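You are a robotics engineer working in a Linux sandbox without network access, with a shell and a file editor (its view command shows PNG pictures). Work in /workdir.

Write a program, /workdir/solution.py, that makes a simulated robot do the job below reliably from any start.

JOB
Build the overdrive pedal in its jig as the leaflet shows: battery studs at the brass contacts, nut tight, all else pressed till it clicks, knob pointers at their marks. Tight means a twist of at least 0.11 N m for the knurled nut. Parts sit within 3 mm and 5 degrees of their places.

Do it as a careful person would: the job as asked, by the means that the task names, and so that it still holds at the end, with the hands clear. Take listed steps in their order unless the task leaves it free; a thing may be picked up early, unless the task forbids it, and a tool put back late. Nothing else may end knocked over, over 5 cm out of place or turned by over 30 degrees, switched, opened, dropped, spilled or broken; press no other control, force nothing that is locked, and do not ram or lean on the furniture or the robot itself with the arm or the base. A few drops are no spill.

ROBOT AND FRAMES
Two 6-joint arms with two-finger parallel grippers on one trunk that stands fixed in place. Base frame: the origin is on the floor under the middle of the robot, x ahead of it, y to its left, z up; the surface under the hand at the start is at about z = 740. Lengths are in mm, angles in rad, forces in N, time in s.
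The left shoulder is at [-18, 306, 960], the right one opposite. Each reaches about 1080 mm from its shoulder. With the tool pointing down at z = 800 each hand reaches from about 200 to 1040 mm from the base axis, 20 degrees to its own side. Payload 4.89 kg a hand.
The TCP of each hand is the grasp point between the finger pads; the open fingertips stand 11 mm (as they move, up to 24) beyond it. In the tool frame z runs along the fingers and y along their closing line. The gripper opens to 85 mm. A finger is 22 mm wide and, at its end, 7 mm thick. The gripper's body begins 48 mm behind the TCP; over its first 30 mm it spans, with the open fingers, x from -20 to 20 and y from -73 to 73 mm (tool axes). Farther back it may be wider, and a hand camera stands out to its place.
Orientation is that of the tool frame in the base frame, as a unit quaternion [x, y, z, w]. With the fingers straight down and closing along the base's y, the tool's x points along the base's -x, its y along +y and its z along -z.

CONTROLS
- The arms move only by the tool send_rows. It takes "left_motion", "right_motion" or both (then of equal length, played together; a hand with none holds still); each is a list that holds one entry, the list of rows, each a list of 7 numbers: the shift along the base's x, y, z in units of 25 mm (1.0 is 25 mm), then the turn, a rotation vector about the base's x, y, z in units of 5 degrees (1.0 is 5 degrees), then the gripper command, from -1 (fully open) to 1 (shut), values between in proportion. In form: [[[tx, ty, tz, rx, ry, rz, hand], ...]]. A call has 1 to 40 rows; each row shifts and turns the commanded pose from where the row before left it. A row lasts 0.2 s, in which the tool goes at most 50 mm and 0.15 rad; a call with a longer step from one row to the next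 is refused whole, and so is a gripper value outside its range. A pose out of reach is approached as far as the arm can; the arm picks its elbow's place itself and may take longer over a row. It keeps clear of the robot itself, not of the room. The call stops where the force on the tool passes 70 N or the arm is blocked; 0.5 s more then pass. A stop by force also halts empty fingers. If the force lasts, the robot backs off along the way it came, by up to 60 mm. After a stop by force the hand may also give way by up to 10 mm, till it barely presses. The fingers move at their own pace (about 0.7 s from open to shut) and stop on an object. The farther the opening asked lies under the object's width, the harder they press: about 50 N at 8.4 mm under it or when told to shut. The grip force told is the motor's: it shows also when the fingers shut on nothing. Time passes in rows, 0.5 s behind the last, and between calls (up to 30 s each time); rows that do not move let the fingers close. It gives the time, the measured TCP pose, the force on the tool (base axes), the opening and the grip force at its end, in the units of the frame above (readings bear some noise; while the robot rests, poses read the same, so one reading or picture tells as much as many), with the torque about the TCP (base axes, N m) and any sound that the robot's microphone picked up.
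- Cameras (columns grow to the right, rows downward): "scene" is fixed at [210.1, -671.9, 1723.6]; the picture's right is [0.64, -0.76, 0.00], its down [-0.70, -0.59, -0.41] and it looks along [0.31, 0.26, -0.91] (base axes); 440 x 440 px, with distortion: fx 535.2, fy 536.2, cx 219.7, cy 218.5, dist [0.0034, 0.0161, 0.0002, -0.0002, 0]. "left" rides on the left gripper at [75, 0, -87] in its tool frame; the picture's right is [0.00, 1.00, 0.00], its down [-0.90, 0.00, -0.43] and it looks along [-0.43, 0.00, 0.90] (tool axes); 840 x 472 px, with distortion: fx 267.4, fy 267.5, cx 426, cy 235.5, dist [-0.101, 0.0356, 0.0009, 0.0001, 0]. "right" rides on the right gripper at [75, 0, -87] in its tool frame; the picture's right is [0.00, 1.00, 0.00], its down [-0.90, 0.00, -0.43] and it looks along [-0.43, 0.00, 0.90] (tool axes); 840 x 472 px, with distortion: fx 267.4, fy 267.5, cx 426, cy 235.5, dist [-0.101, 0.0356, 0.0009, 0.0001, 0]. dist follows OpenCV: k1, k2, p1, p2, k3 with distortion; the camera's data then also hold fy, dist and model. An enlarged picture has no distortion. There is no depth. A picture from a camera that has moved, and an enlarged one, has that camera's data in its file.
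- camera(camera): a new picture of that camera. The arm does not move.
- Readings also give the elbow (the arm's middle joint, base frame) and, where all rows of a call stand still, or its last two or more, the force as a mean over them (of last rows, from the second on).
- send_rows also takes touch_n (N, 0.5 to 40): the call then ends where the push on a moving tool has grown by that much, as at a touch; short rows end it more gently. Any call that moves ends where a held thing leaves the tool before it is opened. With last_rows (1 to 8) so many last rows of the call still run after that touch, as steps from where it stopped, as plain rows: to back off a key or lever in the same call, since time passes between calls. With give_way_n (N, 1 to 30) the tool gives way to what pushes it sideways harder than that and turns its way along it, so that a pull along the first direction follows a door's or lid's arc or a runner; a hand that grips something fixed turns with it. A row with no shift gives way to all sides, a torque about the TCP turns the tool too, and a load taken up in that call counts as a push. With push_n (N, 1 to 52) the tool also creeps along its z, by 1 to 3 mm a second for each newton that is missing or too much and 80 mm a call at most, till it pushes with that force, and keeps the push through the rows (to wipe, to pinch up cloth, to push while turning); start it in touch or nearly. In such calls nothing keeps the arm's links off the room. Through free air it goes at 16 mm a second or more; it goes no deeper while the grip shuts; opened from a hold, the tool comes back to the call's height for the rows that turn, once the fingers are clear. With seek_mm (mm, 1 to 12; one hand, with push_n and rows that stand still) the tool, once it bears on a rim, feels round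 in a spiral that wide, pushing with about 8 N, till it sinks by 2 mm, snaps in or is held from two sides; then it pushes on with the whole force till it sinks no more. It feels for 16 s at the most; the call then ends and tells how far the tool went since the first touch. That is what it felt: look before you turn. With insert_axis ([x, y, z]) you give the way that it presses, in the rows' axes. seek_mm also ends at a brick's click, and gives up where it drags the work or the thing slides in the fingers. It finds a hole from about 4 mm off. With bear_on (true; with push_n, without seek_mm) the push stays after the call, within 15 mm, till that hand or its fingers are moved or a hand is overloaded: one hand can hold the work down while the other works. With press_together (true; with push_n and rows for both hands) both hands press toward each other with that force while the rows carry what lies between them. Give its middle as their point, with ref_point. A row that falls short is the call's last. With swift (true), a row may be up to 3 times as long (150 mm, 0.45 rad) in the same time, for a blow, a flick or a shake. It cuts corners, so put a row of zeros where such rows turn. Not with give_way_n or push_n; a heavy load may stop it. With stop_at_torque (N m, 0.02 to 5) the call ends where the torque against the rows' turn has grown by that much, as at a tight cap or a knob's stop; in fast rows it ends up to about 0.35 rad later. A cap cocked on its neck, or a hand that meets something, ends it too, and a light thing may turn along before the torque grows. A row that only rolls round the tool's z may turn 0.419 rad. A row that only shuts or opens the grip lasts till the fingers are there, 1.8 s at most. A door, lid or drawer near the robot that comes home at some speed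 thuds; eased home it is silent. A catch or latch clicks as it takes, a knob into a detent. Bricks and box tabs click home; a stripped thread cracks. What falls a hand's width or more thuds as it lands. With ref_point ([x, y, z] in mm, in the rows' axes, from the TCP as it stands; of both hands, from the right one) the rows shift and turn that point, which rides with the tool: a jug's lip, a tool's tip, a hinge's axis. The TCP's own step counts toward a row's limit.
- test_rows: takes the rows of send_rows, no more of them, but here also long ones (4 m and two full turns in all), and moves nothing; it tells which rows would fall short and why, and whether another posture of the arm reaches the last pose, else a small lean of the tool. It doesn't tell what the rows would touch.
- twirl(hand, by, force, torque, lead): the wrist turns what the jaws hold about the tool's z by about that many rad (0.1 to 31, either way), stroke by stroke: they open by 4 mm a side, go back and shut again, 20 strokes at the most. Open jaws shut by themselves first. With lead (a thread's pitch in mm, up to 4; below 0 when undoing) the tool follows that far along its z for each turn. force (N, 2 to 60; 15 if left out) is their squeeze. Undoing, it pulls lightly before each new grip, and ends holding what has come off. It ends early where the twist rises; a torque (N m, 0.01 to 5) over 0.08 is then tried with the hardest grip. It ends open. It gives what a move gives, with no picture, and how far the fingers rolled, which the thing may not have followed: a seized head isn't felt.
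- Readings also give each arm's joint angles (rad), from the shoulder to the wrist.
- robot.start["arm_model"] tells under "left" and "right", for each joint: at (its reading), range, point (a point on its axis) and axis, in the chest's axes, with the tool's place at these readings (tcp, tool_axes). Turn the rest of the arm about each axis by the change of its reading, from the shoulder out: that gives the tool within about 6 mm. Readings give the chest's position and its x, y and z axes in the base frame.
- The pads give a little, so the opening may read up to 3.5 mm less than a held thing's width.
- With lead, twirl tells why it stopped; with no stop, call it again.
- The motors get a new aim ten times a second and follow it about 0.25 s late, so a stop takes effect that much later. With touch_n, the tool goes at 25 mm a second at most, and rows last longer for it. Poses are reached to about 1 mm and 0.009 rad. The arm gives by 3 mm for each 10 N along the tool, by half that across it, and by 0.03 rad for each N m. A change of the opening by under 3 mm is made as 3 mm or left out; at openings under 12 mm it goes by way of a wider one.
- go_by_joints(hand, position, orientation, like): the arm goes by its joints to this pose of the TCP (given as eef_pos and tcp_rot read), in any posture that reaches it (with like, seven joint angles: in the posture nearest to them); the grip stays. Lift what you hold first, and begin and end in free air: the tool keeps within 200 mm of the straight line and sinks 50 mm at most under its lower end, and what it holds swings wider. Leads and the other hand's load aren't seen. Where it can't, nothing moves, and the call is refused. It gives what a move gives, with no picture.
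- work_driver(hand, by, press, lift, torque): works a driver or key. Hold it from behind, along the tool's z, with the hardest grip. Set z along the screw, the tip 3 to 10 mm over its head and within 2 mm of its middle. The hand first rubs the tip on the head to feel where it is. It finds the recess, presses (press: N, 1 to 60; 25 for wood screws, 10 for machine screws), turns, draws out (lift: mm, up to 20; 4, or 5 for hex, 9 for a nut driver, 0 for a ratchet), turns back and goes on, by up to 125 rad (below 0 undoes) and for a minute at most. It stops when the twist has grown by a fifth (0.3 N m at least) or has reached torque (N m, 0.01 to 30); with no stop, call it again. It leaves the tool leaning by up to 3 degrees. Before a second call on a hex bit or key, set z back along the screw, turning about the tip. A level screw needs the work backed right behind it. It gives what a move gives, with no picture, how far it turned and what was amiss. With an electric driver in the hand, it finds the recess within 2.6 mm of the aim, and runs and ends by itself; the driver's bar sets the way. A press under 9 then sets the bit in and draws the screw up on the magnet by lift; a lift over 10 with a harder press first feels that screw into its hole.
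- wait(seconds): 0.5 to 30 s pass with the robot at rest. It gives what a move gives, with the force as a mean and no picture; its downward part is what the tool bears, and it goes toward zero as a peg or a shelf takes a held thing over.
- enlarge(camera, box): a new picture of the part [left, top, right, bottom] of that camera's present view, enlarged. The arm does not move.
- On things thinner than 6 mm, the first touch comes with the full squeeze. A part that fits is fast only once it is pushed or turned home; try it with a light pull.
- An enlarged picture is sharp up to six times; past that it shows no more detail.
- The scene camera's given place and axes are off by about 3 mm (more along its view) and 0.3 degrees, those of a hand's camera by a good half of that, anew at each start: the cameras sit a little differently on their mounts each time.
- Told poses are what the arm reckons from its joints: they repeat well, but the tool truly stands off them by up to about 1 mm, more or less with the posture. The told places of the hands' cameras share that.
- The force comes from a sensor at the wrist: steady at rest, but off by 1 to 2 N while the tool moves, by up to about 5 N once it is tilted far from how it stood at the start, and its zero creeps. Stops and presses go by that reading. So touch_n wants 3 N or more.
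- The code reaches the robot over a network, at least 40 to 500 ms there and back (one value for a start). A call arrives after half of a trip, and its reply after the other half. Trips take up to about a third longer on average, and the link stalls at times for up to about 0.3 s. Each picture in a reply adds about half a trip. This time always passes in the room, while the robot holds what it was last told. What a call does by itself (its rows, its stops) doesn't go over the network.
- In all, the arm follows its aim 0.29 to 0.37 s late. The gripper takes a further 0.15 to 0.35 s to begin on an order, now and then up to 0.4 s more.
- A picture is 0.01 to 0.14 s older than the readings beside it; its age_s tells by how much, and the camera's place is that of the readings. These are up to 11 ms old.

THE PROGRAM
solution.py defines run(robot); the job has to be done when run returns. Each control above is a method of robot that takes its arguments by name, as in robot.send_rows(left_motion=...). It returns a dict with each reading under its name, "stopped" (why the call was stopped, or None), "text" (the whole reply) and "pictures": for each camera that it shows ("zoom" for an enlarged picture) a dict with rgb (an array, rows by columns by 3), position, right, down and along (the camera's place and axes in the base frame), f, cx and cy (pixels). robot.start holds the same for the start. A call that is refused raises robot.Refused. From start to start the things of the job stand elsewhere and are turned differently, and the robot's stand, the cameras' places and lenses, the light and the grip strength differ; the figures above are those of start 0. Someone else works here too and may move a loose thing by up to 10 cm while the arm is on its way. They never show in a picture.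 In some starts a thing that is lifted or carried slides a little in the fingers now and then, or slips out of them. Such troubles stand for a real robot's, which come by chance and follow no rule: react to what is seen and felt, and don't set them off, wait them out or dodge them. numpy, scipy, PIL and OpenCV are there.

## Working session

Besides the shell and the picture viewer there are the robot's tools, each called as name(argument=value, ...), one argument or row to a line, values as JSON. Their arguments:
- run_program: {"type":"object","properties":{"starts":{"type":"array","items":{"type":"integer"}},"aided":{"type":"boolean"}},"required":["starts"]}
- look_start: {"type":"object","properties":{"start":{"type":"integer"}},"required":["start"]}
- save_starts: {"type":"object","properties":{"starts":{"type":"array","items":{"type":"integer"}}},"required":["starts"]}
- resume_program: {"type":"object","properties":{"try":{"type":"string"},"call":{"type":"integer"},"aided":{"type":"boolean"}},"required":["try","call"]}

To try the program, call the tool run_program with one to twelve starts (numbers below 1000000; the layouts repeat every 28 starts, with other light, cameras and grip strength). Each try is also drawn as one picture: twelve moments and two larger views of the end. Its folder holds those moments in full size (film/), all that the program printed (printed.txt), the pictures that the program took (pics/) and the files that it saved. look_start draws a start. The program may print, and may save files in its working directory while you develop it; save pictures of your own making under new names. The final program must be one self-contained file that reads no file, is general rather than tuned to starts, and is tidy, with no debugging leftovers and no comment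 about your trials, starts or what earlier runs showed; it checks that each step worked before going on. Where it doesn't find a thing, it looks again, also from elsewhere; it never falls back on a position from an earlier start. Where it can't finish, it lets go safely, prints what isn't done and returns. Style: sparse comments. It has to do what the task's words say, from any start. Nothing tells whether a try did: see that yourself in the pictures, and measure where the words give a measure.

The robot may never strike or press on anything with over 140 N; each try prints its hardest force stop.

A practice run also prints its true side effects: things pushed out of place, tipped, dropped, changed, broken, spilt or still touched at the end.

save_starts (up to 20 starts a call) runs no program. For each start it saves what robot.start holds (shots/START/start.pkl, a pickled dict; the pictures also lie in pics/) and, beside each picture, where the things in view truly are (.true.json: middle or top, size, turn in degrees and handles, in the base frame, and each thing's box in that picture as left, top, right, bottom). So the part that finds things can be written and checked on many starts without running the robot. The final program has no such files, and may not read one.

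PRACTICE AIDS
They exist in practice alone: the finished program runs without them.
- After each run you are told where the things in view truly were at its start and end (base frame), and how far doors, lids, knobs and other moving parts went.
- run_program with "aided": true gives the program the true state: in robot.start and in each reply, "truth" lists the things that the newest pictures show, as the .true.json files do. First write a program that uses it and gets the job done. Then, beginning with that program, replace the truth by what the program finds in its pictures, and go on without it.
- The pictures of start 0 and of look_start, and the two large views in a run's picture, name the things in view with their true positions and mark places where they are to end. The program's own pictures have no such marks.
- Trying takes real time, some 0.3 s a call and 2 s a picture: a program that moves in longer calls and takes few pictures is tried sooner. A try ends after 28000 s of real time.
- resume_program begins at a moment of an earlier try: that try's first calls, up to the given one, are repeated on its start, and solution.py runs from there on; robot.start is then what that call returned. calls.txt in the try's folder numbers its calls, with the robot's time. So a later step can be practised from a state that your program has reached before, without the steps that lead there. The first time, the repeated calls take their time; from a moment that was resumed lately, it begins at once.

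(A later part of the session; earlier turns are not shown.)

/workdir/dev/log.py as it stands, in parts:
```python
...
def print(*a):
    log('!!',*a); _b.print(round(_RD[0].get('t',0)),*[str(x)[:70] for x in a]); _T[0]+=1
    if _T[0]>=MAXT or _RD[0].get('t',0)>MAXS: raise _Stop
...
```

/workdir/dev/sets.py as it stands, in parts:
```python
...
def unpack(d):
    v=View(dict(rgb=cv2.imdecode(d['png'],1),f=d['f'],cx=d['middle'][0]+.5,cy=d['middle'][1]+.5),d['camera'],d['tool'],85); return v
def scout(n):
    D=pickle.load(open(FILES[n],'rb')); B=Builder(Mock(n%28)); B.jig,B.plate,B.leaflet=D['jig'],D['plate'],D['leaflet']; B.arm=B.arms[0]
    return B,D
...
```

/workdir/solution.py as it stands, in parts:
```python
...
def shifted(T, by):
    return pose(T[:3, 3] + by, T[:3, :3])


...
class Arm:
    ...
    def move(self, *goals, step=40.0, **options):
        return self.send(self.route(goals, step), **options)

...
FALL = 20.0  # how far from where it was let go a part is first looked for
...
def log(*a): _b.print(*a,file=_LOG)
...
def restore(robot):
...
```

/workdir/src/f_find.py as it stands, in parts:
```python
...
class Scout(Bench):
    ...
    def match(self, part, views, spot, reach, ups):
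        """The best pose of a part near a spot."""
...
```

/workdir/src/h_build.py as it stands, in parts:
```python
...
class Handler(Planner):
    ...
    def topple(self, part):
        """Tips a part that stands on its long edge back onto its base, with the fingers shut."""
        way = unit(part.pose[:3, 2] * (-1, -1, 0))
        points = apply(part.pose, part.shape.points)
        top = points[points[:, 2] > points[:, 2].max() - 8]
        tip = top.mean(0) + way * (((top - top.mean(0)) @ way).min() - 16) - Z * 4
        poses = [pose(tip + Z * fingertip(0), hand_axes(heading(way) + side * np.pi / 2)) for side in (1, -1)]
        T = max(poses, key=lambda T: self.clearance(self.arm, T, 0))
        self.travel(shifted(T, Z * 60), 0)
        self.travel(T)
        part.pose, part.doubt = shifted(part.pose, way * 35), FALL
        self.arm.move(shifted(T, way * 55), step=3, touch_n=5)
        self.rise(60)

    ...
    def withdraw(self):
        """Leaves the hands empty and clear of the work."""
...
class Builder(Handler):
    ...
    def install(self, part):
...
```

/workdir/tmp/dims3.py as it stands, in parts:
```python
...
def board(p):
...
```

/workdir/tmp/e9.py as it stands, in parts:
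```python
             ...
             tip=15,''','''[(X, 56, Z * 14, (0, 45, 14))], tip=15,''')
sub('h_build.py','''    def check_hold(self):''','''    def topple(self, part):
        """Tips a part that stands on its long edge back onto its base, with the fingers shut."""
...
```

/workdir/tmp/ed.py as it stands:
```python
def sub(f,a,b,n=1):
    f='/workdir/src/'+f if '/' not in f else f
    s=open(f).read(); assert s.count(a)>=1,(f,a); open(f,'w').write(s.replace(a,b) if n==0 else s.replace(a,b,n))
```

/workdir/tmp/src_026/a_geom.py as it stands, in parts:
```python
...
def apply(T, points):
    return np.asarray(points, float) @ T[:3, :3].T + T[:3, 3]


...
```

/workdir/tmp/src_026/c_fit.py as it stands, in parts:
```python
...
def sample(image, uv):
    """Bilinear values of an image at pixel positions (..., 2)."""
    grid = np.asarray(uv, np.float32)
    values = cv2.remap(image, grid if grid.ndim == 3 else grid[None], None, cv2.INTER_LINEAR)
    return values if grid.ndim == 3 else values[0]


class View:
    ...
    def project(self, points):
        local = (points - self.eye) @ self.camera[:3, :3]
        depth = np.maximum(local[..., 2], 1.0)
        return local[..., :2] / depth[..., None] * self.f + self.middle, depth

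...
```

```bash
cd /workdir && cat src/c_fit.py src/c_match.py src/c_plan.py
```

```text
# ---------------------------------------------------------------- fitting shapes to pictures

def camera_pose(picture):
    axes = np.transpose([picture['right'], picture['down'], picture['along']])
    return pose(picture['position'], Rotation.from_matrix(axes).as_matrix())


def sample(image, uv):
    """Bilinear values of an image at pixel positions (..., 2)."""
    grid = np.asarray(uv, np.float32)
    values = cv2.remap(image, grid if grid.ndim == 3 else grid[None], None, cv2.INTER_LINEAR)
    return values if grid.ndim == 3 else values[0]


class View:
    """An undistorted picture with the poses of its camera and hand."""

    def __init__(self, picture, camera, tool, width):
        self.rgb, self.f = picture['rgb'], picture['f']
        self.middle = np.array([picture['cx'], picture['cy']]) - 0.5
        self.camera, self.tool, self.gripper = camera, tool, gripper_shape(width)
        self.levels, self.dim = {}, None

    @property
    def eye(self):
        return self.camera[:3, 3]

    def project(self, points):
        local = (points - self.eye) @ self.camera[:3, :3]
        depth = np.maximum(local[..., 2], 1.0)
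        return local[..., :2] / depth[..., None] * self.f + self.middle, depth

    def rays(self, uv):
        return np.concatenate([(uv - self.middle) / self.f, np.ones_like(uv[..., :1])], -1) @ self.camera[:3, :3].T

    def shows(self, points, others=()):
        uv, _ = self.project(points)
        seen = np.all((uv > 3) & (uv < np.array(self.rgb.shape[1::-1]) - 4), axis=1)
        points = points + 0.012 * (self.eye - points)
        for shape, T in [(self.gripper, self.tool), *others]:
            back = inv(T)
            seen &= ~shape.hides(apply(back, points), apply(back, self.eye), 0.5)
        return seen

    def dimmed(self):
        """The view with all that is brighter than its surroundings levelled, which brings dark things out."""
        if self.dim is None:
            shrink = min(0.4 * (self.eye[2] - TABLE) / self.f, 1)
            around = cv2.medianBlur(cv2.resize(self.rgb, None, fx=shrink, fy=shrink, interpolation=cv2.INTER_AREA), 17)
            self.dim = copy.copy(self)
            self.dim.rgb = np.minimum(self.rgb, cv2.convertScaleAbs(cv2.resize(around, self.rgb.shape[1::-1]), alpha=1.15))
            self.dim.levels = {}
        return self.dim

    def gradients(self, level):
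        """Colour structure tensor at half the size for each level, in units of the picture's grain."""
        if level not in self.levels:
            image = np.log(self.rgb.astype(np.float32) + 30)
            for _ in range(level):
                image = cv2.pyrDown(image)
            image = cv2.GaussianBlur(image, (0, 0), 1.0 if level == 0 else 0.6)
            gx, gy = cv2.Sobel(image, -1, 1, 0) / 8, cv2.Sobel(image, -1, 0, 1) / 8
            tensor = cv2.merge([cv2.transform(g, np.ones((1, 3))) for g in (gx * gx, gx * gy, gy * gy)])
            grain = np.sqrt(np.median(tensor[::3, ::3, 0] + tensor[::3, ::3, 2]))
            self.levels[level] = tensor / (2 * grain + 0.008) ** 2
        return self.levels[level]

    def edge_strength(self, uv, normals, level):
        """From 0 to 1: how clearly an edge with the given normal runs through each pixel position."""
        J = sample(self.gradients(level), uv / 2 ** level)
        nx, ny = normals[:, None, 0], normals[:, None, 1]
        across = np.maximum(J[..., 0] * nx * nx + 2 * J[..., 1] * nx * ny + J[..., 2] * ny * ny, 0)
        along = np.maximum(J[..., 0] + J[..., 2] - across, 0)
        strength = np.maximum(np.sqrt(across) - 1.5 * np.sqrt(along), 0)
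        return strength / (strength + 1.5)


def whole_view(picture, tool, width):
    f, cx, cy = picture['f'], picture['cx'] - 0.5, picture['cy'] - 0.5
    lens, plain = (np.array([[f, 0, cx], [0, fy, cy], [0, 0, 1]]) for fy in (picture.get('fy', f), f))
    rgb = cv2.undistort(picture['rgb'], lens, np.array(picture.get('dist', np.zeros(4))), None, plain)
    return View(dict(picture, rgb=rgb), camera_pose(picture), tool, width)


class Trace:
    """The edges of a shape that one view can see."""

    def __init__(self, view, shape, T, others=(), thin=1):
        eye = apply(inv(T), view.eye)
        points, tangents = (a[::thin] for a in shape.edges(eye))
        steep = np.abs(tangents @ unit(eye - points.mean(0))) > 0.94
        seen = ~steep & ~shape.hides(points, eye) & view.shows(apply(T, points), others)
        self.view, self.points, self.tangents = view, points[seen], tangents[seen]

    def lay(self, T):
        self.world = apply(T, self.points)
        self.uv, depth = self.view.project(self.world)
        self.scale = self.view.f / depth
        along = self.view.project(self.world + self.tangents @ T[:3, :3].T * 0.1)[0] - self.uv
        self.normals = along[:, ::-1] * (1, -1) / (np.linalg.norm(along, axis=1, keepdims=True) + 1e-9)

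    def search(self, T, reach):
        """For each point the offset (mm) to the best edge within reach, and that edge's strength."""
        self.lay(T)
        steps = np.linspace(-reach, reach, 17)
        level = int(np.clip(np.round(np.log2(reach / 8 * self.scale.mean())), 0, 3))
        strength = self.view.edge_strength(
            self.uv[:, None] + self.normals[:, None] * (steps * self.scale[:, None])[..., None], self.normals, level)
        left, mid, right = strength[:, :-2], strength[:, 1:-1], strength[:, 2:]
        peaks = mid * ((mid >= left) & (mid > right))
        best = np.arange(len(mid)), np.argmax(peaks * np.exp(-1.5 * (steps[1:-1] / reach) ** 2), axis=1)
        between = 0.5 * (left[best] - right[best]) / np.minimum(left[best] - 2 * mid[best] + right[best], -1e-6)
        return steps[best[1] + 1] + np.clip(between, -0.5, 0.5) * reach / 8, peaks[best]

    def pull(self):
        """How far each point moves along its normal, in mm, for a shift of the point in space."""
        local = (self.uv - self.view.middle) / self.view.f
        return np.column_stack([self.normals, -(self.normals * local).sum(1)]) @ self.view.camera[:3, :3].T


def trust(offset, strength, reach):
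    return strength ** 2 / (1 + (offset / (0.35 * reach)) ** 2) ** 2


def fit(shape, T, views, reaches, others=(), prior=None, thin=1):
    """Moves a shape onto its edges in the views. prior: a pose, and spreads of shift and turn in the given axes."""
    centre = shape.points.mean(0)
    anchor, spread, axes = prior or (T, (20, 20, 20, 0.4, 0.4, 0.4), np.eye(3))
    frame = np.kron(np.eye(2), axes)
    stiffness = frame @ np.diag(1 / np.square(spread)) @ frame.T
    for reach in reaches:
        traces = [t for t in (Trace(v, shape, T, others, thin) for v in views) if len(t.points) > 3]
        for _ in range(3):
            pivot = apply(T, centre)
            H = stiffness.copy()
            g = stiffness @ np.r_[apply(anchor, centre) - pivot, rotvec(anchor @ inv(T))]
            for trace in traces:
                offset, strength = trace.search(T, reach)
                pull = trace.pull()
                J = np.hstack([pull, np.cross(trace.world - pivot, pull)])
                weighted = J.T * trust(offset, strength, reach * 1.5) * thin / (0.5 * reach) ** 2
                H += weighted @ J
                g += weighted @ offset
            step = np.linalg.solve(H, g) * 1.2
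            T = shifted(turn(step[3:], pivot) @ T, step[:3])
    return T


def agreement(shape, T, views, others, within):
    """For each visible point of a shape, the strength of the edge that lies there and the direction across it."""
    found, across = [np.zeros(0)], [np.zeros((0, 3))]
    for trace in (Trace(v, shape, T, others) for v in views):
        if len(trace.points):
            offset, strength = trace.search(T, 3 * within)
            found.append(strength * np.exp(-0.5 * (offset / within) ** 2))
            across.append(trace.pull())
    return np.concatenate(found), np.vstack(across)


def support(shape, T, views, others=(), within=0.4):
    """The mean strength of the edges that lie where the shape has them."""
    found, _ = agreement(shape, T, views, others, within)
    return found.sum() / max(len(found), 10)


def certainty(shape, T, views, others=()):
    """The support in the direction that has the least of it; low also if most of the shape is hidden."""
    found, across = agreement(shape, T, views, others, 0.4)
    weights = (across @ np.transpose([level(a * 15 * DEG) for a in range(12)])) ** 2
    share = len(found) / max(sum(len(Trace(view, shape, T).points) for view in views), 20)
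    return (found @ weights / (weights.sum(0) + 1e-6)).min() * min(share / 0.6, 1)


def best_shift(shape, T, views, reach, step):
    """The best pose of a shape among those shifted in its own plane by up to reach."""
    traces = [t for t in (Trace(v, shape, T) for v in views) if len(t.points)]
    shifts = np.arange(-reach, reach + 0.01, step)

    def score(U):
        return sum(strength @ np.exp(-2 * (offset / step) ** 2) for offset, strength in (t.search(U, 1.5 * step) for t in traces))
    return max((T @ pose((x, y, 0)) for x in shifts for y in shifts), key=score)


def adjust_mount(shape, T, views, mount):
    """Fits the camera's seat on the hand together with the pose of a shape on the mat, seen from several sides."""
    change = np.zeros(6)
    stiffness = np.diag(1 / np.square([20, 20, 0.5, 0.003, 0.003, 0.3, 1.7, 1.7, 4, 0.003, 0.003, 0.003]))
    for reach in (5, 5, 5, 4, 4, 3, 3, 2, 2, 2, 1.2, 1.2, 1.2, 0.8, 0.8):
        astray = np.r_[0, 0, T[2, 3] - TABLE - MAT_THICK, -rotvec(swing(T[:3, 2], Z)), change]
        H, g = stiffness.copy(), -stiffness @ astray
        for view in views:
            trace = Trace(view, shape, T)
            if len(trace.points) > 3:
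                offset, strength = trace.search(T, reach)
                pull, R = trace.pull(), view.camera[:3, :3]
                J = np.hstack([pull, np.cross(trace.world - T[:3, 3], pull),
                               -pull @ R, -np.cross(trace.world - view.eye, pull) @ R])
                weighted = J.T * trust(offset, strength, reach * 1.5) / max(reach, 1.5) ** 2
                H += weighted @ J
                g += weighted @ offset
        step = np.linalg.solve(H, g)
        T = shifted(turn(step[3:6], T[:3, 3]) @ T, step[:3])
        change += step[6:]
        seat = mount @ pose(change[:3], rot(change[3:]))
        for view in views:
            view.camera = view.tool @ seat
    return T, seat


# ---------------------------------------------------------------- searching for a shape's pose

CLUTTER = 0.22


def edge_maps(view, centre, cell, half):
    """Edge strengths above clutter for eight directions, on a grid of cells about the image of a point."""
    middle, depth = view.project(centre)
    pitch = cell * view.f / depth
    steps = np.arange(-half, half + 1) * pitch
    uv = middle + np.stack(np.meshgrid(steps, steps), -1)
    level = int(np.clip(np.log2(pitch), 0, 3))
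    seen = view.shows((view.eye + view.rays(uv) * depth).reshape(-1, 3)).reshape(uv.shape[:2])
    maps = []
    for a in np.arange(8) * np.pi / 8:
        strength = view.edge_strength(uv, np.array([[np.cos(a), np.sin(a)]]), level).astype(np.float32)
        spread = (strength + cv2.dilate(strength, np.ones((3, 3)))) / 2
        maps.append((spread - 0.5 * cv2.blur(spread, (9, 9)) - 0.7 * CLUTTER) * seen)
    return np.array(maps, np.float32), middle, pitch


def scan(shape, rotations, views, spot, reach, cell, gaps):
    """For each rotation the best score and pose of a shape near a spot; gaps tells how far points are from a rest."""
    body = shape.points - shape.centre
    depths = np.array([-(body @ R[2]).min() for R in rotations])
    across = np.arange(-reach, reach + 0.01, cell)
    places = np.stack(np.meshgrid(spot[0] + across, spot[1] + across, np.arange(TABLE, TABLE + 95, cell)), -1).reshape(-1, 3)
    clear = gaps(places)
    resting = (clear > 0.6 * depths.min()) & (clear < depths.max() + 1.5 * cell + 1)
    centre, clear = places[resting].mean(0), clear[resting]
    shifts = places[resting] - centre
    margin = int(np.linalg.norm(shifts, axis=1).max() / cell * 1.3) + 1
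    half = margin + int(np.linalg.norm(body, axis=1).max() / cell * 1.5) + 2
    thin = max(1, int(1.5 * cell / shape.step))
    layers, found = [], []
    for view in views:
        maps, middle, pitch = edge_maps(view, centre, cell, half)
        du, dv = np.round((view.project(centre + shifts)[0] - middle) / pitch).astype(int).clip(-margin, margin).T
        windows = np.lib.stride_tricks.sliding_window_view(maps, (np.ptp(dv) + 1, np.ptp(du) + 1), (1, 2))
        layers.append((view, middle, pitch, du, dv, windows))
    for R, depth in zip(rotations, depths):
        score = np.where((clear > depth + 1.5 * cell + 1) | (centre[2] + shifts[:, 2] < TABLE + depth - cell), -np.inf, 0)
        for view, middle, pitch, du, dv, windows in layers:
            eye = shape.centre + (view.eye - centre) @ R
            points, tangents = (a[::thin] for a in shape.edges(eye))
            seen = ~shape.hides(points, eye)
            world = centre + (points[seen] - shape.centre) @ R.T
            uv = view.project(world)[0]
            along = view.project(world + tangents[seen] @ R.T * 0.1)[0] - uv
            bins = np.round(np.arctan2(along[:, 0], -along[:, 1]) * 8 / np.pi).astype(int) % 8
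            u, v = np.round((uv - middle) / pitch).astype(int).clip(margin - half, half - margin).T + half
            lengths = np.minimum(np.linalg.norm(along, axis=1) / (0.1 * pitch / cell), 1).astype(np.float32)
            score += np.tensordot(lengths, windows[bins, v + dv.min(), u + du.min()], 1)[dv - dv.min(), du - du.min()]
        found.append((score.max(), pose(centre + shifts[score.argmax()] - R @ shape.centre, R)))
    return found


def evidence(shape, T, views, within, others=()):
    """The length of the edges that are where the shape has them, less a charge for each that is not."""
    return (agreement(shape, T, views, others, within)[0] - CLUTTER).sum() * shape.step


def eased_evidence(shape, T, views, others):
    """The evidence if the shape may shift a little for each view, as the cameras' places are not quite true."""
    play = T, (0.6, 0.6, 0.3, 0.001, 0.001, 0.001), np.eye(3)
    return sum(evidence(shape, fit(shape, T, [view], (1.2, 0.8), others, play), [view], 0.3, others) for view in views)


def attitudes(ups, step):
    """Rotations that put one of the given directions of a shape upward, at all headings."""
    return [rot(Z * yaw) @ swing(up, Z) for up in ups for yaw in np.arange(0, 2 * np.pi - 1e-3, step)]


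def all_round(count):
    """The axes, both ways, and directions spread evenly over the sphere."""
    heights = 1 - (2 * np.arange(count) + 1) / count
    return [X, Y, Z, -X, -Y, -Z] + [level(2.39996 * i) * np.sqrt(1 - z * z) + Z * z for i, z in enumerate(heights)]


def around(up, *tilts):
    """A direction and rings of directions tilted from it."""
    R = swing(Z, up)
    return [up] + [R @ rot(level(a) * tilt * DEG) @ Z for tilt in tilts for a in np.arange(8) * np.pi / 4]


# ---------------------------------------------------------------- pictures laid flat on the bench

class Sheet:
    """A level grid of points, on which pictures are laid flat."""

    def __init__(self, frame, xs, ys, cell):
        self.frame, self.corner, self.cell = frame, np.array([xs[0], ys[0]]), cell
        x, y = np.meshgrid(np.arange(*xs, cell), np.arange(*ys, cell))
        self.points = apply(frame, np.stack([x, y, 0 * x], -1))

    def blur(self, image, mm):
        return cv2.GaussianBlur(np.asarray(image, np.float32), (0, 0), mm / self.cell)

    def lay(self, view, image):
        """An image that goes with a view, laid on the grid."""
        pitch = self.cell * view.f / np.linalg.norm(self.frame[:3, 3] - view.eye)
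        return sample(cv2.GaussianBlur(np.float32(image), (0, 0), max(0.4 * pitch, 0.5)), view.project(self.points)[0])

    def seen(self, view):
        uv, _ = view.project(self.points)
        seen = np.all((uv > 8) & (uv < np.array(view.rgb.shape[1::-1]) - 9), axis=-1)
        seen[seen] = view.shows(self.points[seen])
        return seen

    def covered(self, points, eye):
        """The cells that a convex thing hides from an eye."""
        points, eye = apply(inv(self.frame), points), apply(inv(self.frame), eye)
        ground = eye + (points - eye) * eye[2] / np.maximum(eye[2] - points[:, 2:], 0.2 * eye[2])
        hull = cv2.convexHull(np.round((ground[:, :2] - self.corner) / self.cell).astype(np.int32))
        return cv2.fillConvexPoly(np.zeros(self.points.shape[:2], np.uint8), hull, 1) > 0

    def find(self, views, weights, template, radius, yaws):
        """The pose at which a template of signs best fits the contrast in a mix of the colours."""
        contrast = np.zeros(self.points.shape[:2], np.float32)
        for view in views:
            mix, seen = self.lay(view, np.log(view.rgb + 12.0) @ weights), self.seen(view)
            contrast += np.tanh(4 * (mix - self.blur(mix * seen, 40) / (self.blur(seen, 40) + 1e-3))) * seen
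        steps = np.arange(-(radius // self.cell), radius // self.cell + 1) * self.cell
        found = []
        for yaw in yaws:
            kernel = template(*np.moveaxis(np.stack(np.meshgrid(steps, steps), -1) @ rot(Z * yaw)[:2, :2], -1, 0))
            score = cv2.filter2D(contrast, -1, np.float32(kernel / np.abs(kernel).sum()), borderType=cv2.BORDER_CONSTANT)
            best = np.unravel_index(score.argmax(), score.shape)
            found.append((score[best], pose(self.points[best], self.frame[:3, :3] @ rot(Z * yaw))))
        return max(found, key=lambda f: f[0])[1]


def mat_template(x, y):
    mat = np.maximum(np.abs(x) - MAT_X[1], np.abs(y - np.mean(MAT_Y)) - np.ptp(MAT_Y) / 2)
    plate = np.maximum(np.abs(x) - 30, np.abs(y) - 65)
    return np.sign(mat) * (np.abs(mat) < 25) - 2 * np.sign(plate) * (np.abs(plate) < 15)


def leaflet_template(x, y):
    return np.sign(np.maximum(np.abs(x) - LEAFLET[0], -y)) * (np.abs(y) < 16) * (np.abs(x) < LEAFLET[0] + 25)


def find_mat(views):
    """The jig's rough pose, its far end away from the robot."""
    sheet = Sheet(pose(Z * (TABLE + MAT_THICK)), (50, 1400), (-1100, 1100), 5.0)
    T = sheet.find(views, (2, 0, -1), mat_template, 390, np.arange(0, 360, 3) * DEG)
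    if T[:2, 1] @ T[:2, 3] < 0:
        T = T @ turn(Z * np.pi, Y * np.mean(MAT_Y))
    return T


def find_leaflet(views, jig):
    sheet = Sheet(shifted(jig, -Z * MAT_THICK), (-480, 480), (MAT_Y[1] + 4, 330), 3.0)
    T = sheet.find(views, (1, 0, -1), leaflet_template, 240, np.arange(-36, 37, 1.5) * DEG) @ pose(Y * LEAFLET[1])
    shape = leaflet_shape()
    T = max((T @ pose(X * x) for x in range(-150, 151, 5)), key=lambda U: support(shape, U, views, within=3.5))
    return fit(shape, T, views, (12, 8, 5, 3), prior=(T, (15, 15, 0.5, 0.002, 0.002, 0.05), np.eye(3)))


def best_views(views, point):
    """Of the views from each viewpoint, the one that has a point nearest to its middle."""
    chosen = {}
    for view in views:
        uv = view.project(point)[0]
        margin, key = np.minimum(uv, np.array(view.rgb.shape[1::-1]) - uv).min(), tuple(np.round(view.eye))
        if margin > chosen.get(key, (5,))[0]:
            chosen[key] = margin, view
    return [view for _, view in chosen.values()]


def sharp_edges(view, jig, letters):
    """Structure tensor of a picture's sharp edges; the mat's outline is played down, its lettering weighs as given."""
    scale = view.f / np.linalg.norm(view.eye - jig[:3, 3])
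    image = cv2.GaussianBlur(np.log(view.rgb + np.float32(20)), (0, 0), 0.9)
    gx, gy = (cv2.Sobel(image, -1, *d) * scale / 8 for d in ((1, 0), (0, 1)))
    tensor = cv2.merge([g.sum(-1) for g in (gx * gx, gx * gy, gy * gy)])
    energy = tensor[..., :1] + tensor[..., 2:]
    outline, lettering = ([np.int32(view.project(apply(jig, s.points))[0])] for s in (mat_outline(), LETTERING))
    share = cv2.fillPoly(np.ones(energy.shape[:2], np.float32), lettering, letters)
    share = cv2.polylines(share, outline, True, 0.08, int(6 * scale))
    return tensor * share[..., None] * energy / (energy ** 2 + 0.12 ** 4)


class Overview:
    """Where on the bench sharp-cornered things of a part's colour lie, with what is known already blanked out."""

    def __init__(self, views, jig):
        self.sheet = sheet = Sheet(shifted(jig, Z * 4), (-480, 480), (-260, 260), 2.5)
        x, y, _ = np.moveaxis(apply(inv(jig), sheet.points), -1, 0)
        off_mat = np.hypot(x - x.clip(*MAT_X), y - y.clip(*MAT_Y))
        self.layers, self.chance = [], 0.4 + 0.6 * np.exp(-(off_mat / 60) ** 2)
        for view in views:
            colours, free = sheet.lay(view, np.log(view.rgb + 12.0)), sheet.seen(view)
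            if (free & (off_mat == 0)).sum() < 300:
                continue
            colours -= np.median(colours[free & (off_mat == 0)], axis=0)
            wooden = ((colours[..., 0] - colours[..., 2] > 0.2) & free).sum(1) >= 0.4 * free.sum(1)
            free &= (ndimage.binary_erosion(wooden, iterations=3) & (y[:, 0] > -240))[:, None] | (y > MAT_Y[0] - 20)
            ray = view.eye - sheet.points
            weight = free * (ray[..., 2] / np.linalg.norm(ray, axis=-1)) ** 4
            tensors = [sheet.lay(view, sharp_edges(v, jig, letters)) for v, letters in ((view, 0.08), (view.dimmed(), 0.6))]
            self.layers.append((view.eye, colours, tensors, weight, free))

    def blank(self, points):
        for eye, *_, free in self.layers:
            free &= ~ndimage.binary_dilation(self.sheet.covered(points, eye))

    def spots(self, part, count):
        sheet, size = self.sheet, 0.4 * part.radius
        total, weights = 0.0, 1e-3
        for _, colours, tensors, weight, free in self.layers:
            xx, xy, yy = np.moveaxis(sheet.blur(tensors[part.dark] * free[..., None], 1.5 * size), -1, 0)
            corners = np.sqrt(np.maximum((xx + yy) / 2 - np.hypot((xx - yy) / 2, xy), 0))
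            like = part.likeness(colours) * free
            about = sheet.blur(like, 4 * size) / (sheet.blur(free, 4 * size) + 1e-3)
            total = total + weight * free * corners * np.maximum(sheet.blur(like, size) - 0.5 * about, 0)
            weights = weights + weight * (0.2 + 0.8 * free)
        score = self.chance * total / weights
        for _ in range(count):
            best = np.unravel_index(score.argmax(), score.shape)
            yield score[best], sheet.points[best]
            score[np.linalg.norm(sheet.points - sheet.points[best], axis=-1) < 1.5 * part.radius] = -1
```

```bash
cd /workdir/tmp && cat > e_a.py <<'EOF'
from ed import sub
sub('h_build.py', ".min() - 16) - Z * 4", ".min() - 16) - Z * 14")
sub('h_build.py', "self.arm.move(shifted(T, way * 55), step=3, touch_n=5)", "self.arm.move(shifted(T, way * 60), step=3, touch_n=5)")
EOF
python3 e_a.py; cd ..
cat > dev/e7.py <<'EOF'
MAXT,MAXS=4,420
def _run(robot):
    B=restore(robot); board=B.parts[0]; board.doubt=FALL
    try:
        B.install(board)
    except Trouble as t: log('stop',t)
    B.withdraw()
EOF
export OMP_NUM_THREADS=1
python3 build.py && cp solution.py tmp/sol_clean.py
cat tmp/t30.py | head -30; cat tmp/t53.py | head -40; cat py; cat build.py
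```

```text
from dev.sets import *
for n in [int(a) for a in sys.argv[1:]] or FILES:
    B,D=scout(n); t0=time.process_time(); B.locate([unpack(d) for d in D['survey']])
    es={p.name:err(p,p.pose,D['truth'][LONG[p.name]]) for p in B.parts if LONG[p.name] in D['truth']}
    print(n,'cpu %.0f'%(time.process_time()-t0),len(es),'worst %.1f'%max([e[0] for e in es.values() if e[0]<4]),{k:np.round(e).tolist() for k,e in es.items() if e[0]>=4 or (k in('board','cover','battery') and max(abs(e[1]),abs(e[2]))>8)},flush=True)
from dev.sets import *
rng=np.random.default_rng(0)
for n in [int(a) for a in sys.argv[1:]] or FILES:
    B,D=scout(n); out=[]; t0=time.process_time()
    for p in B.parts: p.pose,p.doubt=D['close'][p.name]['prior'],2.
    for p in B.parts[:4]:
        C=D['close'][p.name]; views=[unpack(d) for d in C['views']]
        keep=p.pose; spot=p.centre+level(rng.uniform(0,7))*rng.uniform(0,12); p.pose=None
        for ups in (p.ups,all_round(70)):
            T=B.match(p,[v.dimmed() if p.dark else v for v in views],spot,5+12+p.cell,ups)
            s=certainty(p.shape,T,views,B.surroundings(p)); e=err(p,T,C['truth'])
            bad=e[0]>2.3 or abs(e[1])>4 or abs(e[2])>2.5
            out.append(f"{p.name[:3]} {100*s:.0f}"+(f" **{e[0]:.1f},{e[1]:.0f},{e[2]:.1f}**" if bad else ''))
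        p.pose=keep
    print(n,' | '.join(out),f'{time.process_time()-t0:.0f}',flush=True)
#!/bin/bash
cd /workdir; PYTHONPATH=$PYTHONPATH:/workdir exec python3 "$@"
import glob,sys
s=''.join(open(f).read() for f in sorted(glob.glob('src/*.py')))
for f in sys.argv[1:]: s+='\n'+open(f).read()
open('solution.py','w').write(s)
```

```bash
cd /workdir && export OMP_NUM_THREADS=1 && nproc && free -g | head -2 && (timeout 560 ./py tmp/t30.py > tmp/r30.txt 2>&1; cat tmp/r30.txt)
```

```text
1
               total        used        free      shared  buff/cache   available
Mem:               3           0           3           0           0           3
28 cpu 13 9 worst 1.9 {'battery': [1.0, 180.0, -1.0]}
29 cpu 18 9 worst 1.8 {'battery': [2.0, 180.0, -1.0]}
30 cpu 18 9 worst 2.1 {'battery': [1.0, 180.0, 0.0]}
31 cpu 14 9 worst 3.2 {'battery': [3.0, 180.0, 0.0]}
32 cpu 18 9 worst 1.3 {'battery': [0.0, 180.0, -0.0]}
33 cpu 14 9 worst 2.9 {'battery': [3.0, 139.0, 0.0]}
34 cpu 28 9 worst 1.8 {}
35 cpu 17 9 worst 1.2 {}
36 cpu 21 9 worst 1.6 {}
37 cpu 12 9 worst 1.4 {}
38 cpu 16 9 worst 2.4 {}
39 cpu 19 9 worst 3.3 {}
40 cpu 20 9 worst 2.3 {}
41 cpu 20 9 worst 2.3 {}
42 cpu 21 9 worst 2.2 {'battery': [4.0, 0.0, -0.0], 'cover': [2.0, 180.0, 180.0]}
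43 cpu 23 9 worst 2.8 {}
44 cpu 17 9 worst 1.8 {}
45 cpu 19 9 worst 2.4 {}
46 cpu 15 9 worst 1.8 {}
```

```bash
cd /workdir && export OMP_NUM_THREADS=1 && cat tmp/t31.py; cat dev/sets.py; (timeout 560 ./py tmp/t31.py > tmp/r31.txt 2>&1; cat tmp/r31.txt)
```

```text
from dev.sets import *
for n in [int(a) for a in sys.argv[1:]] or FILES:
    B,D=scout(n); out=[]
    for p in B.parts: p.pose,p.doubt=D['close'][p.name]['prior'],2.
    for p in B.parts:
        C=D['close'][p.name]; views=[unpack(d) for d in C['views']]
        if np.linalg.norm(p.centre-C['truth']['centre'])>8: out.append(p.name+' moved'); continue
        _,T=B.match(p,views,p.centre,5+p.doubt+p.cell)
        s=certainty(p.shape,T,views,B.surroundings(p)); e=err(p,T,C['truth'])
        bad=e[0]>1.8 or abs(e[1])>4 or abs(e[2])>2.5
        out.append(f"{p.name[:4]} {s:.2f}"+(f" **{e[0]:.1f},{e[1]:.0f},{e[2]:.1f}**" if bad else ''))
    print(n,' | '.join(out),flush=True)
import pickle
from dev.tools import *
from dev.mock import Mock
from dev.world import LONG
FILES={int(f.split('start')[1].split('/')[0]):f for f in sorted(glob.glob('/workdir/runs/*/set.pkl'))}
def unpack(d):
    v=View(dict(rgb=cv2.imdecode(d['png'],1),f=d['f'],cx=d['middle'][0]+.5,cy=d['middle'][1]+.5),d['camera'],d['tool'],85); return v
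def scout(n):
    D=pickle.load(open(FILES[n],'rb')); B=Builder(Mock(n%28)); B.jig,B.plate,B.leaflet=D['jig'],D['plate'],D['leaflet']; B.arm=B.arms[0]
    return B,D
def err(p,T,t):
    if T is None: return 999,0,0
    c=apply(T,p.shape.centre); tilt=np.degrees(angle(T[:3,2],Z)); per={'chip':180,'nut':1,'cap':1}.get(p.name,360)
    dy=(np.degrees(heading(T[:3,0]))-t['yaw']+per/2)%per-per/2
    return np.linalg.norm((c-t['centre'])[:2]),tilt-(t['tilt'] or 0),dy if not t['tilt'] else 0
Traceback (most recent call last):
  File "/workdir/tmp/t31.py", line 8, in <module>
    _,T=B.match(p,views,p.centre,5+p.doubt+p.cell)
        ~~~~~~~^^^^^^^^^^^^^^^^^^^^^^^^^^^^^^^^^^^
TypeError: Scout.match() missing 1 required positional argument: 'ups'
```

```bash
cd /workdir && export OMP_NUM_THREADS=1 && sed -i 's/_,T=B.match(p,views,p.centre,5+p.doubt+p.cell)/T=B.match(p,[v.dimmed() if p.dark else v for v in views],p.centre,5+p.doubt+p.cell,p.ups)/' tmp/t31.py && (timeout 570 ./py tmp/t31.py > tmp/r31.txt 2>&1; cat tmp/r31.txt)
```

```text
28 boar 0.47 | chip 0.61 | batt 0.58 | cove 0.73 | nut 0.77 | cap 0.69 | red  0.65 | blue 0.55 | yell 0.68
29 boar 0.51 | chip 0.54 | batt 0.58 | cove 0.63 | nut 0.66 | cap 0.61 | red  0.61 | blue 0.56 | yell 0.61
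30 boar 0.45 | chip 0.39 | batt 0.48 | cove 0.57 | nut 0.59 | cap 0.51 | red  0.52 | blue 0.48 | yell 0.52
31 boar 0.43 | chip 0.46 | batt 0.58 | cove 0.58 | nut 0.54 | cap 0.61 | red  0.54 | blue 0.53 | yell 0.57
32 boar 0.42 | chip 0.62 | batt 0.48 | cove 0.56 | nut 0.63 | cap 0.60 | red  0.53 | blue 0.64 | yell 0.64
33 boar 0.45 | chip 0.54 | batt 0.60 | cove 0.44 | nut 0.56 | cap 0.61 | red  0.62 | blue 0.52 | yell 0.55
34 boar 0.51 | chip 0.74 | batt 0.62 | cove 0.49 | nut 0.60 | cap 0.59 | red  0.61 | blue 0.66 | yell 0.67
35 boar 0.55 | chip 0.58 | batt 0.62 | cove 0.63 | nut 0.72 | cap 0.65 | red  0.61 | blue 0.60 | yell 0.65
36 boar 0.46 | chip 0.49 | batt 0.42 | cove 0.57 | nut 0.63 | cap 0.53 | red  0.58 | blue 0.52 | yell 0.54
37 boar 0.50 | chip 0.64 | batt 0.66 | cove 0.46 | nut 0.61 | cap 0.65 | red  0.59 | blue 0.59 | yell 0.61
38 boar 0.42 | chip 0.44 | batt 0.44 **1.8,0,-0.2** | cove 0.64 | nut 0.60 | cap 0.52 | red  0.53 | blue 0.49 | yell 0.62
39 boar 0.48 | chip 0.53 | batt 0.49 **2.1,0,0.3** | cove 0.65 | nut 0.70 | cap 0.54 | red  0.62 | blue 0.54 | yell 0.64
40 boar 0.57 | chip 0.78 | batt 0.64 **2.1,0,0.1** | cove 0.74 | nut 0.71 | cap 0.68 | red  0.73 | blue 0.67 | yell 0.72
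41 boar 0.53 | chip 0.65 | batt 0.59 | cove 0.71 | nut 0.74 | cap 0.70 | red  0.62 | blue 0.61 | yell 0.69
42 boar 0.47 | chip 0.61 | batt 0.60 | cove 0.66 | nut 0.74 | cap 0.67 | red  0.67 | blue 0.63 | yell 0.71
43 boar 0.47 | chip 0.52 | batt 0.61 | cove 0.62 | nut 0.64 | cap 0.62 | red  0.62 | blue 0.59 | yell 0.60
44 boar 0.50 | chip 0.49 | batt 0.51 | cove 0.53 | nut 0.57 | cap 0.59 | red  0.59 | blue 0.51 | yell 0.58
45 boar 0.50 | chip 0.66 | batt 0.43 | cove 0.68 | nut 0.72 | cap 0.76 | red  0.67 | blue 0.57 | yell 0.61
46 boar 0.56 | chip 0.62 | batt 0.63 | cove 0.67 | nut 0.78 | cap 0.69 | red  0.63 | blue 0.64 | yell 0.70
```

```bash
cd /workdir && export OMP_NUM_THREADS=1 && python3 build.py dev/log.py && ./py dev/flow.py 1 4 2>&1 | tail -12; python3 build.py dev/log.py dev/_res.py dev/_st.py dev/e7.py
```

```text
519 the pedal is built
layout 1 cpu 18
698 the pedal is built
layout 4 cpu 35
```

resume_program(
  try="027_start199",
  call=47,
  aided=true,
)

```text
start 199: the program ran to its end; ended at 310 s after 98 calls; force stops 0; side effects: none; picture: runs/030_start199/film.png
truly, at the start (base frame, mm): block battery middle [509.0, -133.0, 759.0], turned 28.0 degrees; circuit board middle [362.0, -219.0, 770.0], turned -97.0 degrees; amplifier chip middle [574.0, -512.0, 755.0], turned 23.0 degrees; pedal cover middle [384.0, -445.0, 765.0], turned -17.0 degrees; knurled nut middle [392.0, -565.0, 755.0], turned -70.0 degrees; foot switch cap middle [476.0, -765.0, 746.0], turned -87.0 degrees; red knob middle [468.0, -606.0, 759.0], turned 123.0 degrees; yellow knob middle [469.0, -703.0, 759.0], turned 35.0 degrees; blue knob middle [524.0, -558.0, 759.0], turned -140.0 degrees; pedal base plate middle [516.0, -421.0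, 760.0], turned -90.0 degrees; pedal kit board middle [496.0, -421.0, 749.0], turned -90.0 degrees; yellow kids t-shirt middle [712.0, 27.0, 767.0], its own corners (two of the hem, then the upper outer ends) [[643.0, 43.0, 741.0], [778.0, 137.0, 747.0], [788.0, 1.0, 742.0], [710.0, 14.0, 741.0]], the middle of its top edge [774.0, -1.0, 746.0], 20% lying open; pedal leaflet middle [791.0, -548.0, 873.0], turned -103.0 degrees
truly, at the end (base frame, mm): block battery middle [509.0, -133.0, 759.0], turned 28.0 degrees; circuit board middle [530.0, -421.0, 785.0], turned -90.0 degrees; amplifier chip middle [574.0, -512.0, 755.0], turned 23.0 degrees; pedal cover middle [384.0, -445.0, 765.0], turned -17.0 degrees; knurled nut middle [392.0, -565.0, 755.0], turned -70.0 degrees; foot switch cap middle [476.0, -765.0, 746.0], turned -87.0 degrees; red knob middle [468.0, -606.0, 759.0], turned 123.0 degrees; yellow knob middle [469.0, -703.0, 759.0], turned 35.0 degrees; blue knob middle [524.0, -558.0, 759.0], turned -140.0 degrees; pedal base plate middle [516.0, -421.0, 760.0], turned -90.0 degrees; pedal kit board middle [496.0, -421.0, 749.0], turned -90.0 degrees; pedal leaflet middle [791.0, -548.0, 873.0], turned -103.0 degrees
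0 start keys ['stopped', 'text', 't', 'left_eef_pos', 'left_tcp_rot', 'left_wrist_f
```

```bash
cd /workdir; ls runs | tr '\n' ' ' | cut -c1-1500; echo; ls runs/00[1-4]*/pics | head -40; ls tmp/*.png | head -50
```

```text
003_start1 004_start1 005_start7 006_start0 006_start8 007_start15 008_start7 009_start23 010_start23 011_start23 012_start23 013_start23 014_start0 014_start11 014_start12 014_start14 014_start16 014_start19 014_start2 014_start4 014_start5 014_start6 014_start8 014_start9 015_start1 015_start13 015_start23 015_start7 016_start1 016_start13 016_start23 016_start7 017_start1 017_start13 017_start23 017_start7 018_start28 018_start29 018_start30 018_start31 018_start32 018_start33 018_start34 018_start35 018_start36 018_start37 019_start34 019_start38 019_start39 019_start40 019_start41 019_start42 019_start43 019_start44 019_start45 019_start46 020_start56 020_start58 020_start59 020_start60 020_start61 020_start62 020_start63 020_start64 020_start65 020_start67 020_start68 020_start69 021_start1 021_start13 021_start23 022_start70 022_start71 022_start72 022_start73 022_start74 022_start75 022_start76 022_start77 022_start78 022_start79 022_start80 022_start81 024_start77 025_start77 026_start82 026_start83 026_start84 026_start86 026_start87 026_start88 026_start89 026_start90 026_start92 026_start93 026_start95 026_start96 027_start197 027_start199 027_start202 027_start203 027_start205 027_start209 027_start211 027_start213 027_start216 027_start217 027_start219 027_start221 029_start199 030_start199 

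runs/003_start1/pics:
000_left.json
000_left.png
000_right.json
000_right.png
000_scene.json
000_scene.png
002_right.json
002_right.png
003_zoom.json
003_zoom.png
004_zoom.json
004_zoom.png
005_zoom.json
005_zoom.png
006_zoom.json
006_zoom.png
007_zoom.json
007_zoom.png
009_right.json
009_right.png
010_zoom.json
010_zoom.png

runs/004_start1/pics:
000_left.json
000_left.png
000_right.json
000_right.png
000_scene.json
000_scene.png
003_right.json
003_right.png
004_zoom.json
004_zoom.png
005_zoom.json
005_zoom.png
006_zoom.json
006_zoom.png
007_zoom.json
tmp/a.png
tmp/b.png
tmp/m.png
tmp/m2.png
tmp/p12.png
tmp/p4.png
tmp/sc0.png
tmp/sc12.png
tmp/sc24.png
```

```bash
cd /workdir && python3 - <<'EOF'
import cv2,glob,numpy as np
fs=sorted(glob.glob('runs/003_start1/pics/*zoom.png'))+sorted(glob.glob('runs/004_start1/pics/*zoom.png'))
ims=[]
for f in fs:
    im=cv2.imread(f); im=cv2.resize(im,(250,200),interpolation=cv2.INTER_AREA); cv2.putText(im,f[5:8]+'/'+f[-12:-9],(3,15),0,0.5,(0,0,255),1); ims.append(im)
while len(ims)%6: ims.append(ims[0]*0)
cv2.imwrite('tmp/m.png',np.vstack([np.hstack(ims[i:i+6]) for i in range(0,len(ims),6)]))
print(len(fs))
EOF
```

```text
18
```

View /workdir/tmp/m.png

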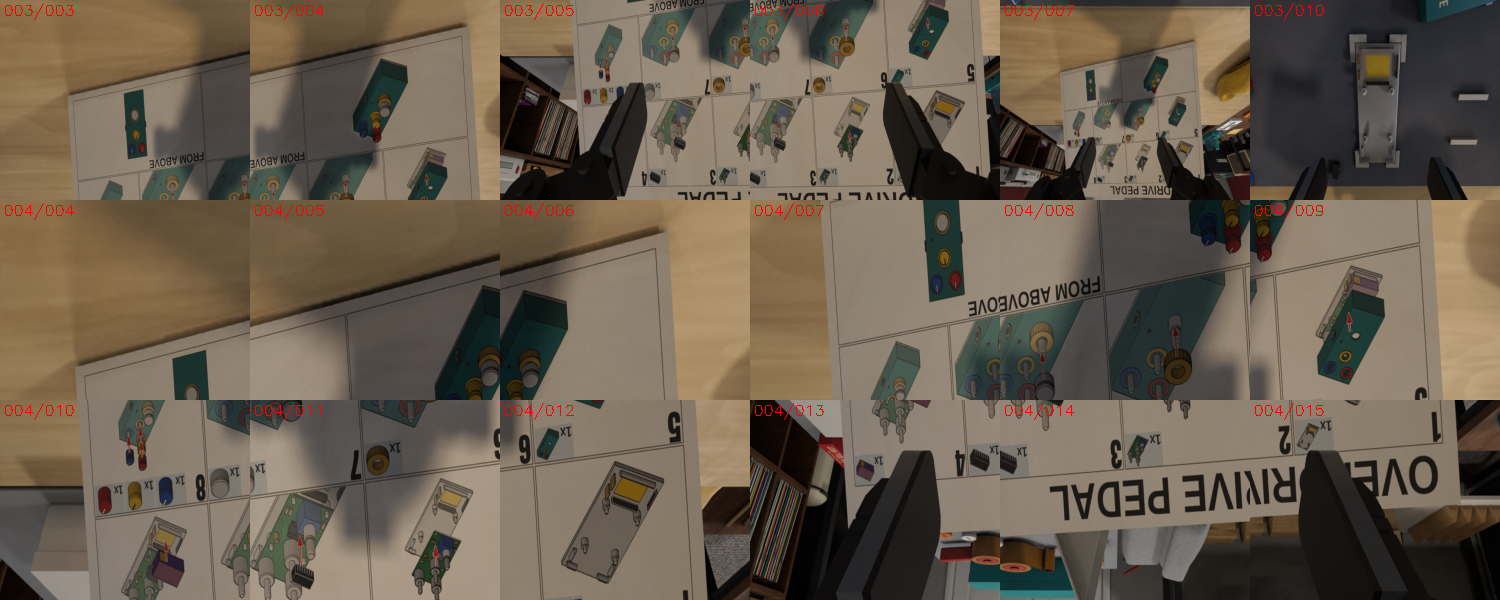

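```bash
cd /workdir && export OMP_NUM_THREADS=1 && python3 build.py && cat > tmp/t60.py <<'EOF'
from dev.sets import *
ims=[]
for n in FILES:
    B,D=scout(n); p=B.parts[3]; C=D['close']['cover']; views=[unpack(d) for d in C['views']]
    for q in B.parts: q.pose,q.doubt=D['close'][q.name]['prior'],2.
    T=B.match(p,views,p.centre,5+p.doubt+p.cell,p.ups)
    x,y=np.meshgrid(np.arange(-32,32,0.4),np.arange(68,-68,-0.4))
    P=apply(T,np.stack([x,y,0*x+28],-1))
    im=sample(views[0].rgb,views[0].project(P)[0])[...,::-1].copy()
    im=cv2.convertScaleAbs(im,alpha=1.5); cv2.putText(im,str(n),(3,330),0,0.5,(255,255,255),1); ims.append(im)
while len(ims)%10: ims.append(ims[0]*0)
cv2.imwrite('tmp/m.png',np.vstack([np.hstack(ims[i:i+10]) for i in range(0,len(ims),10)]))
EOF
./py tmp/t60.py
```

```text
(no output)
```

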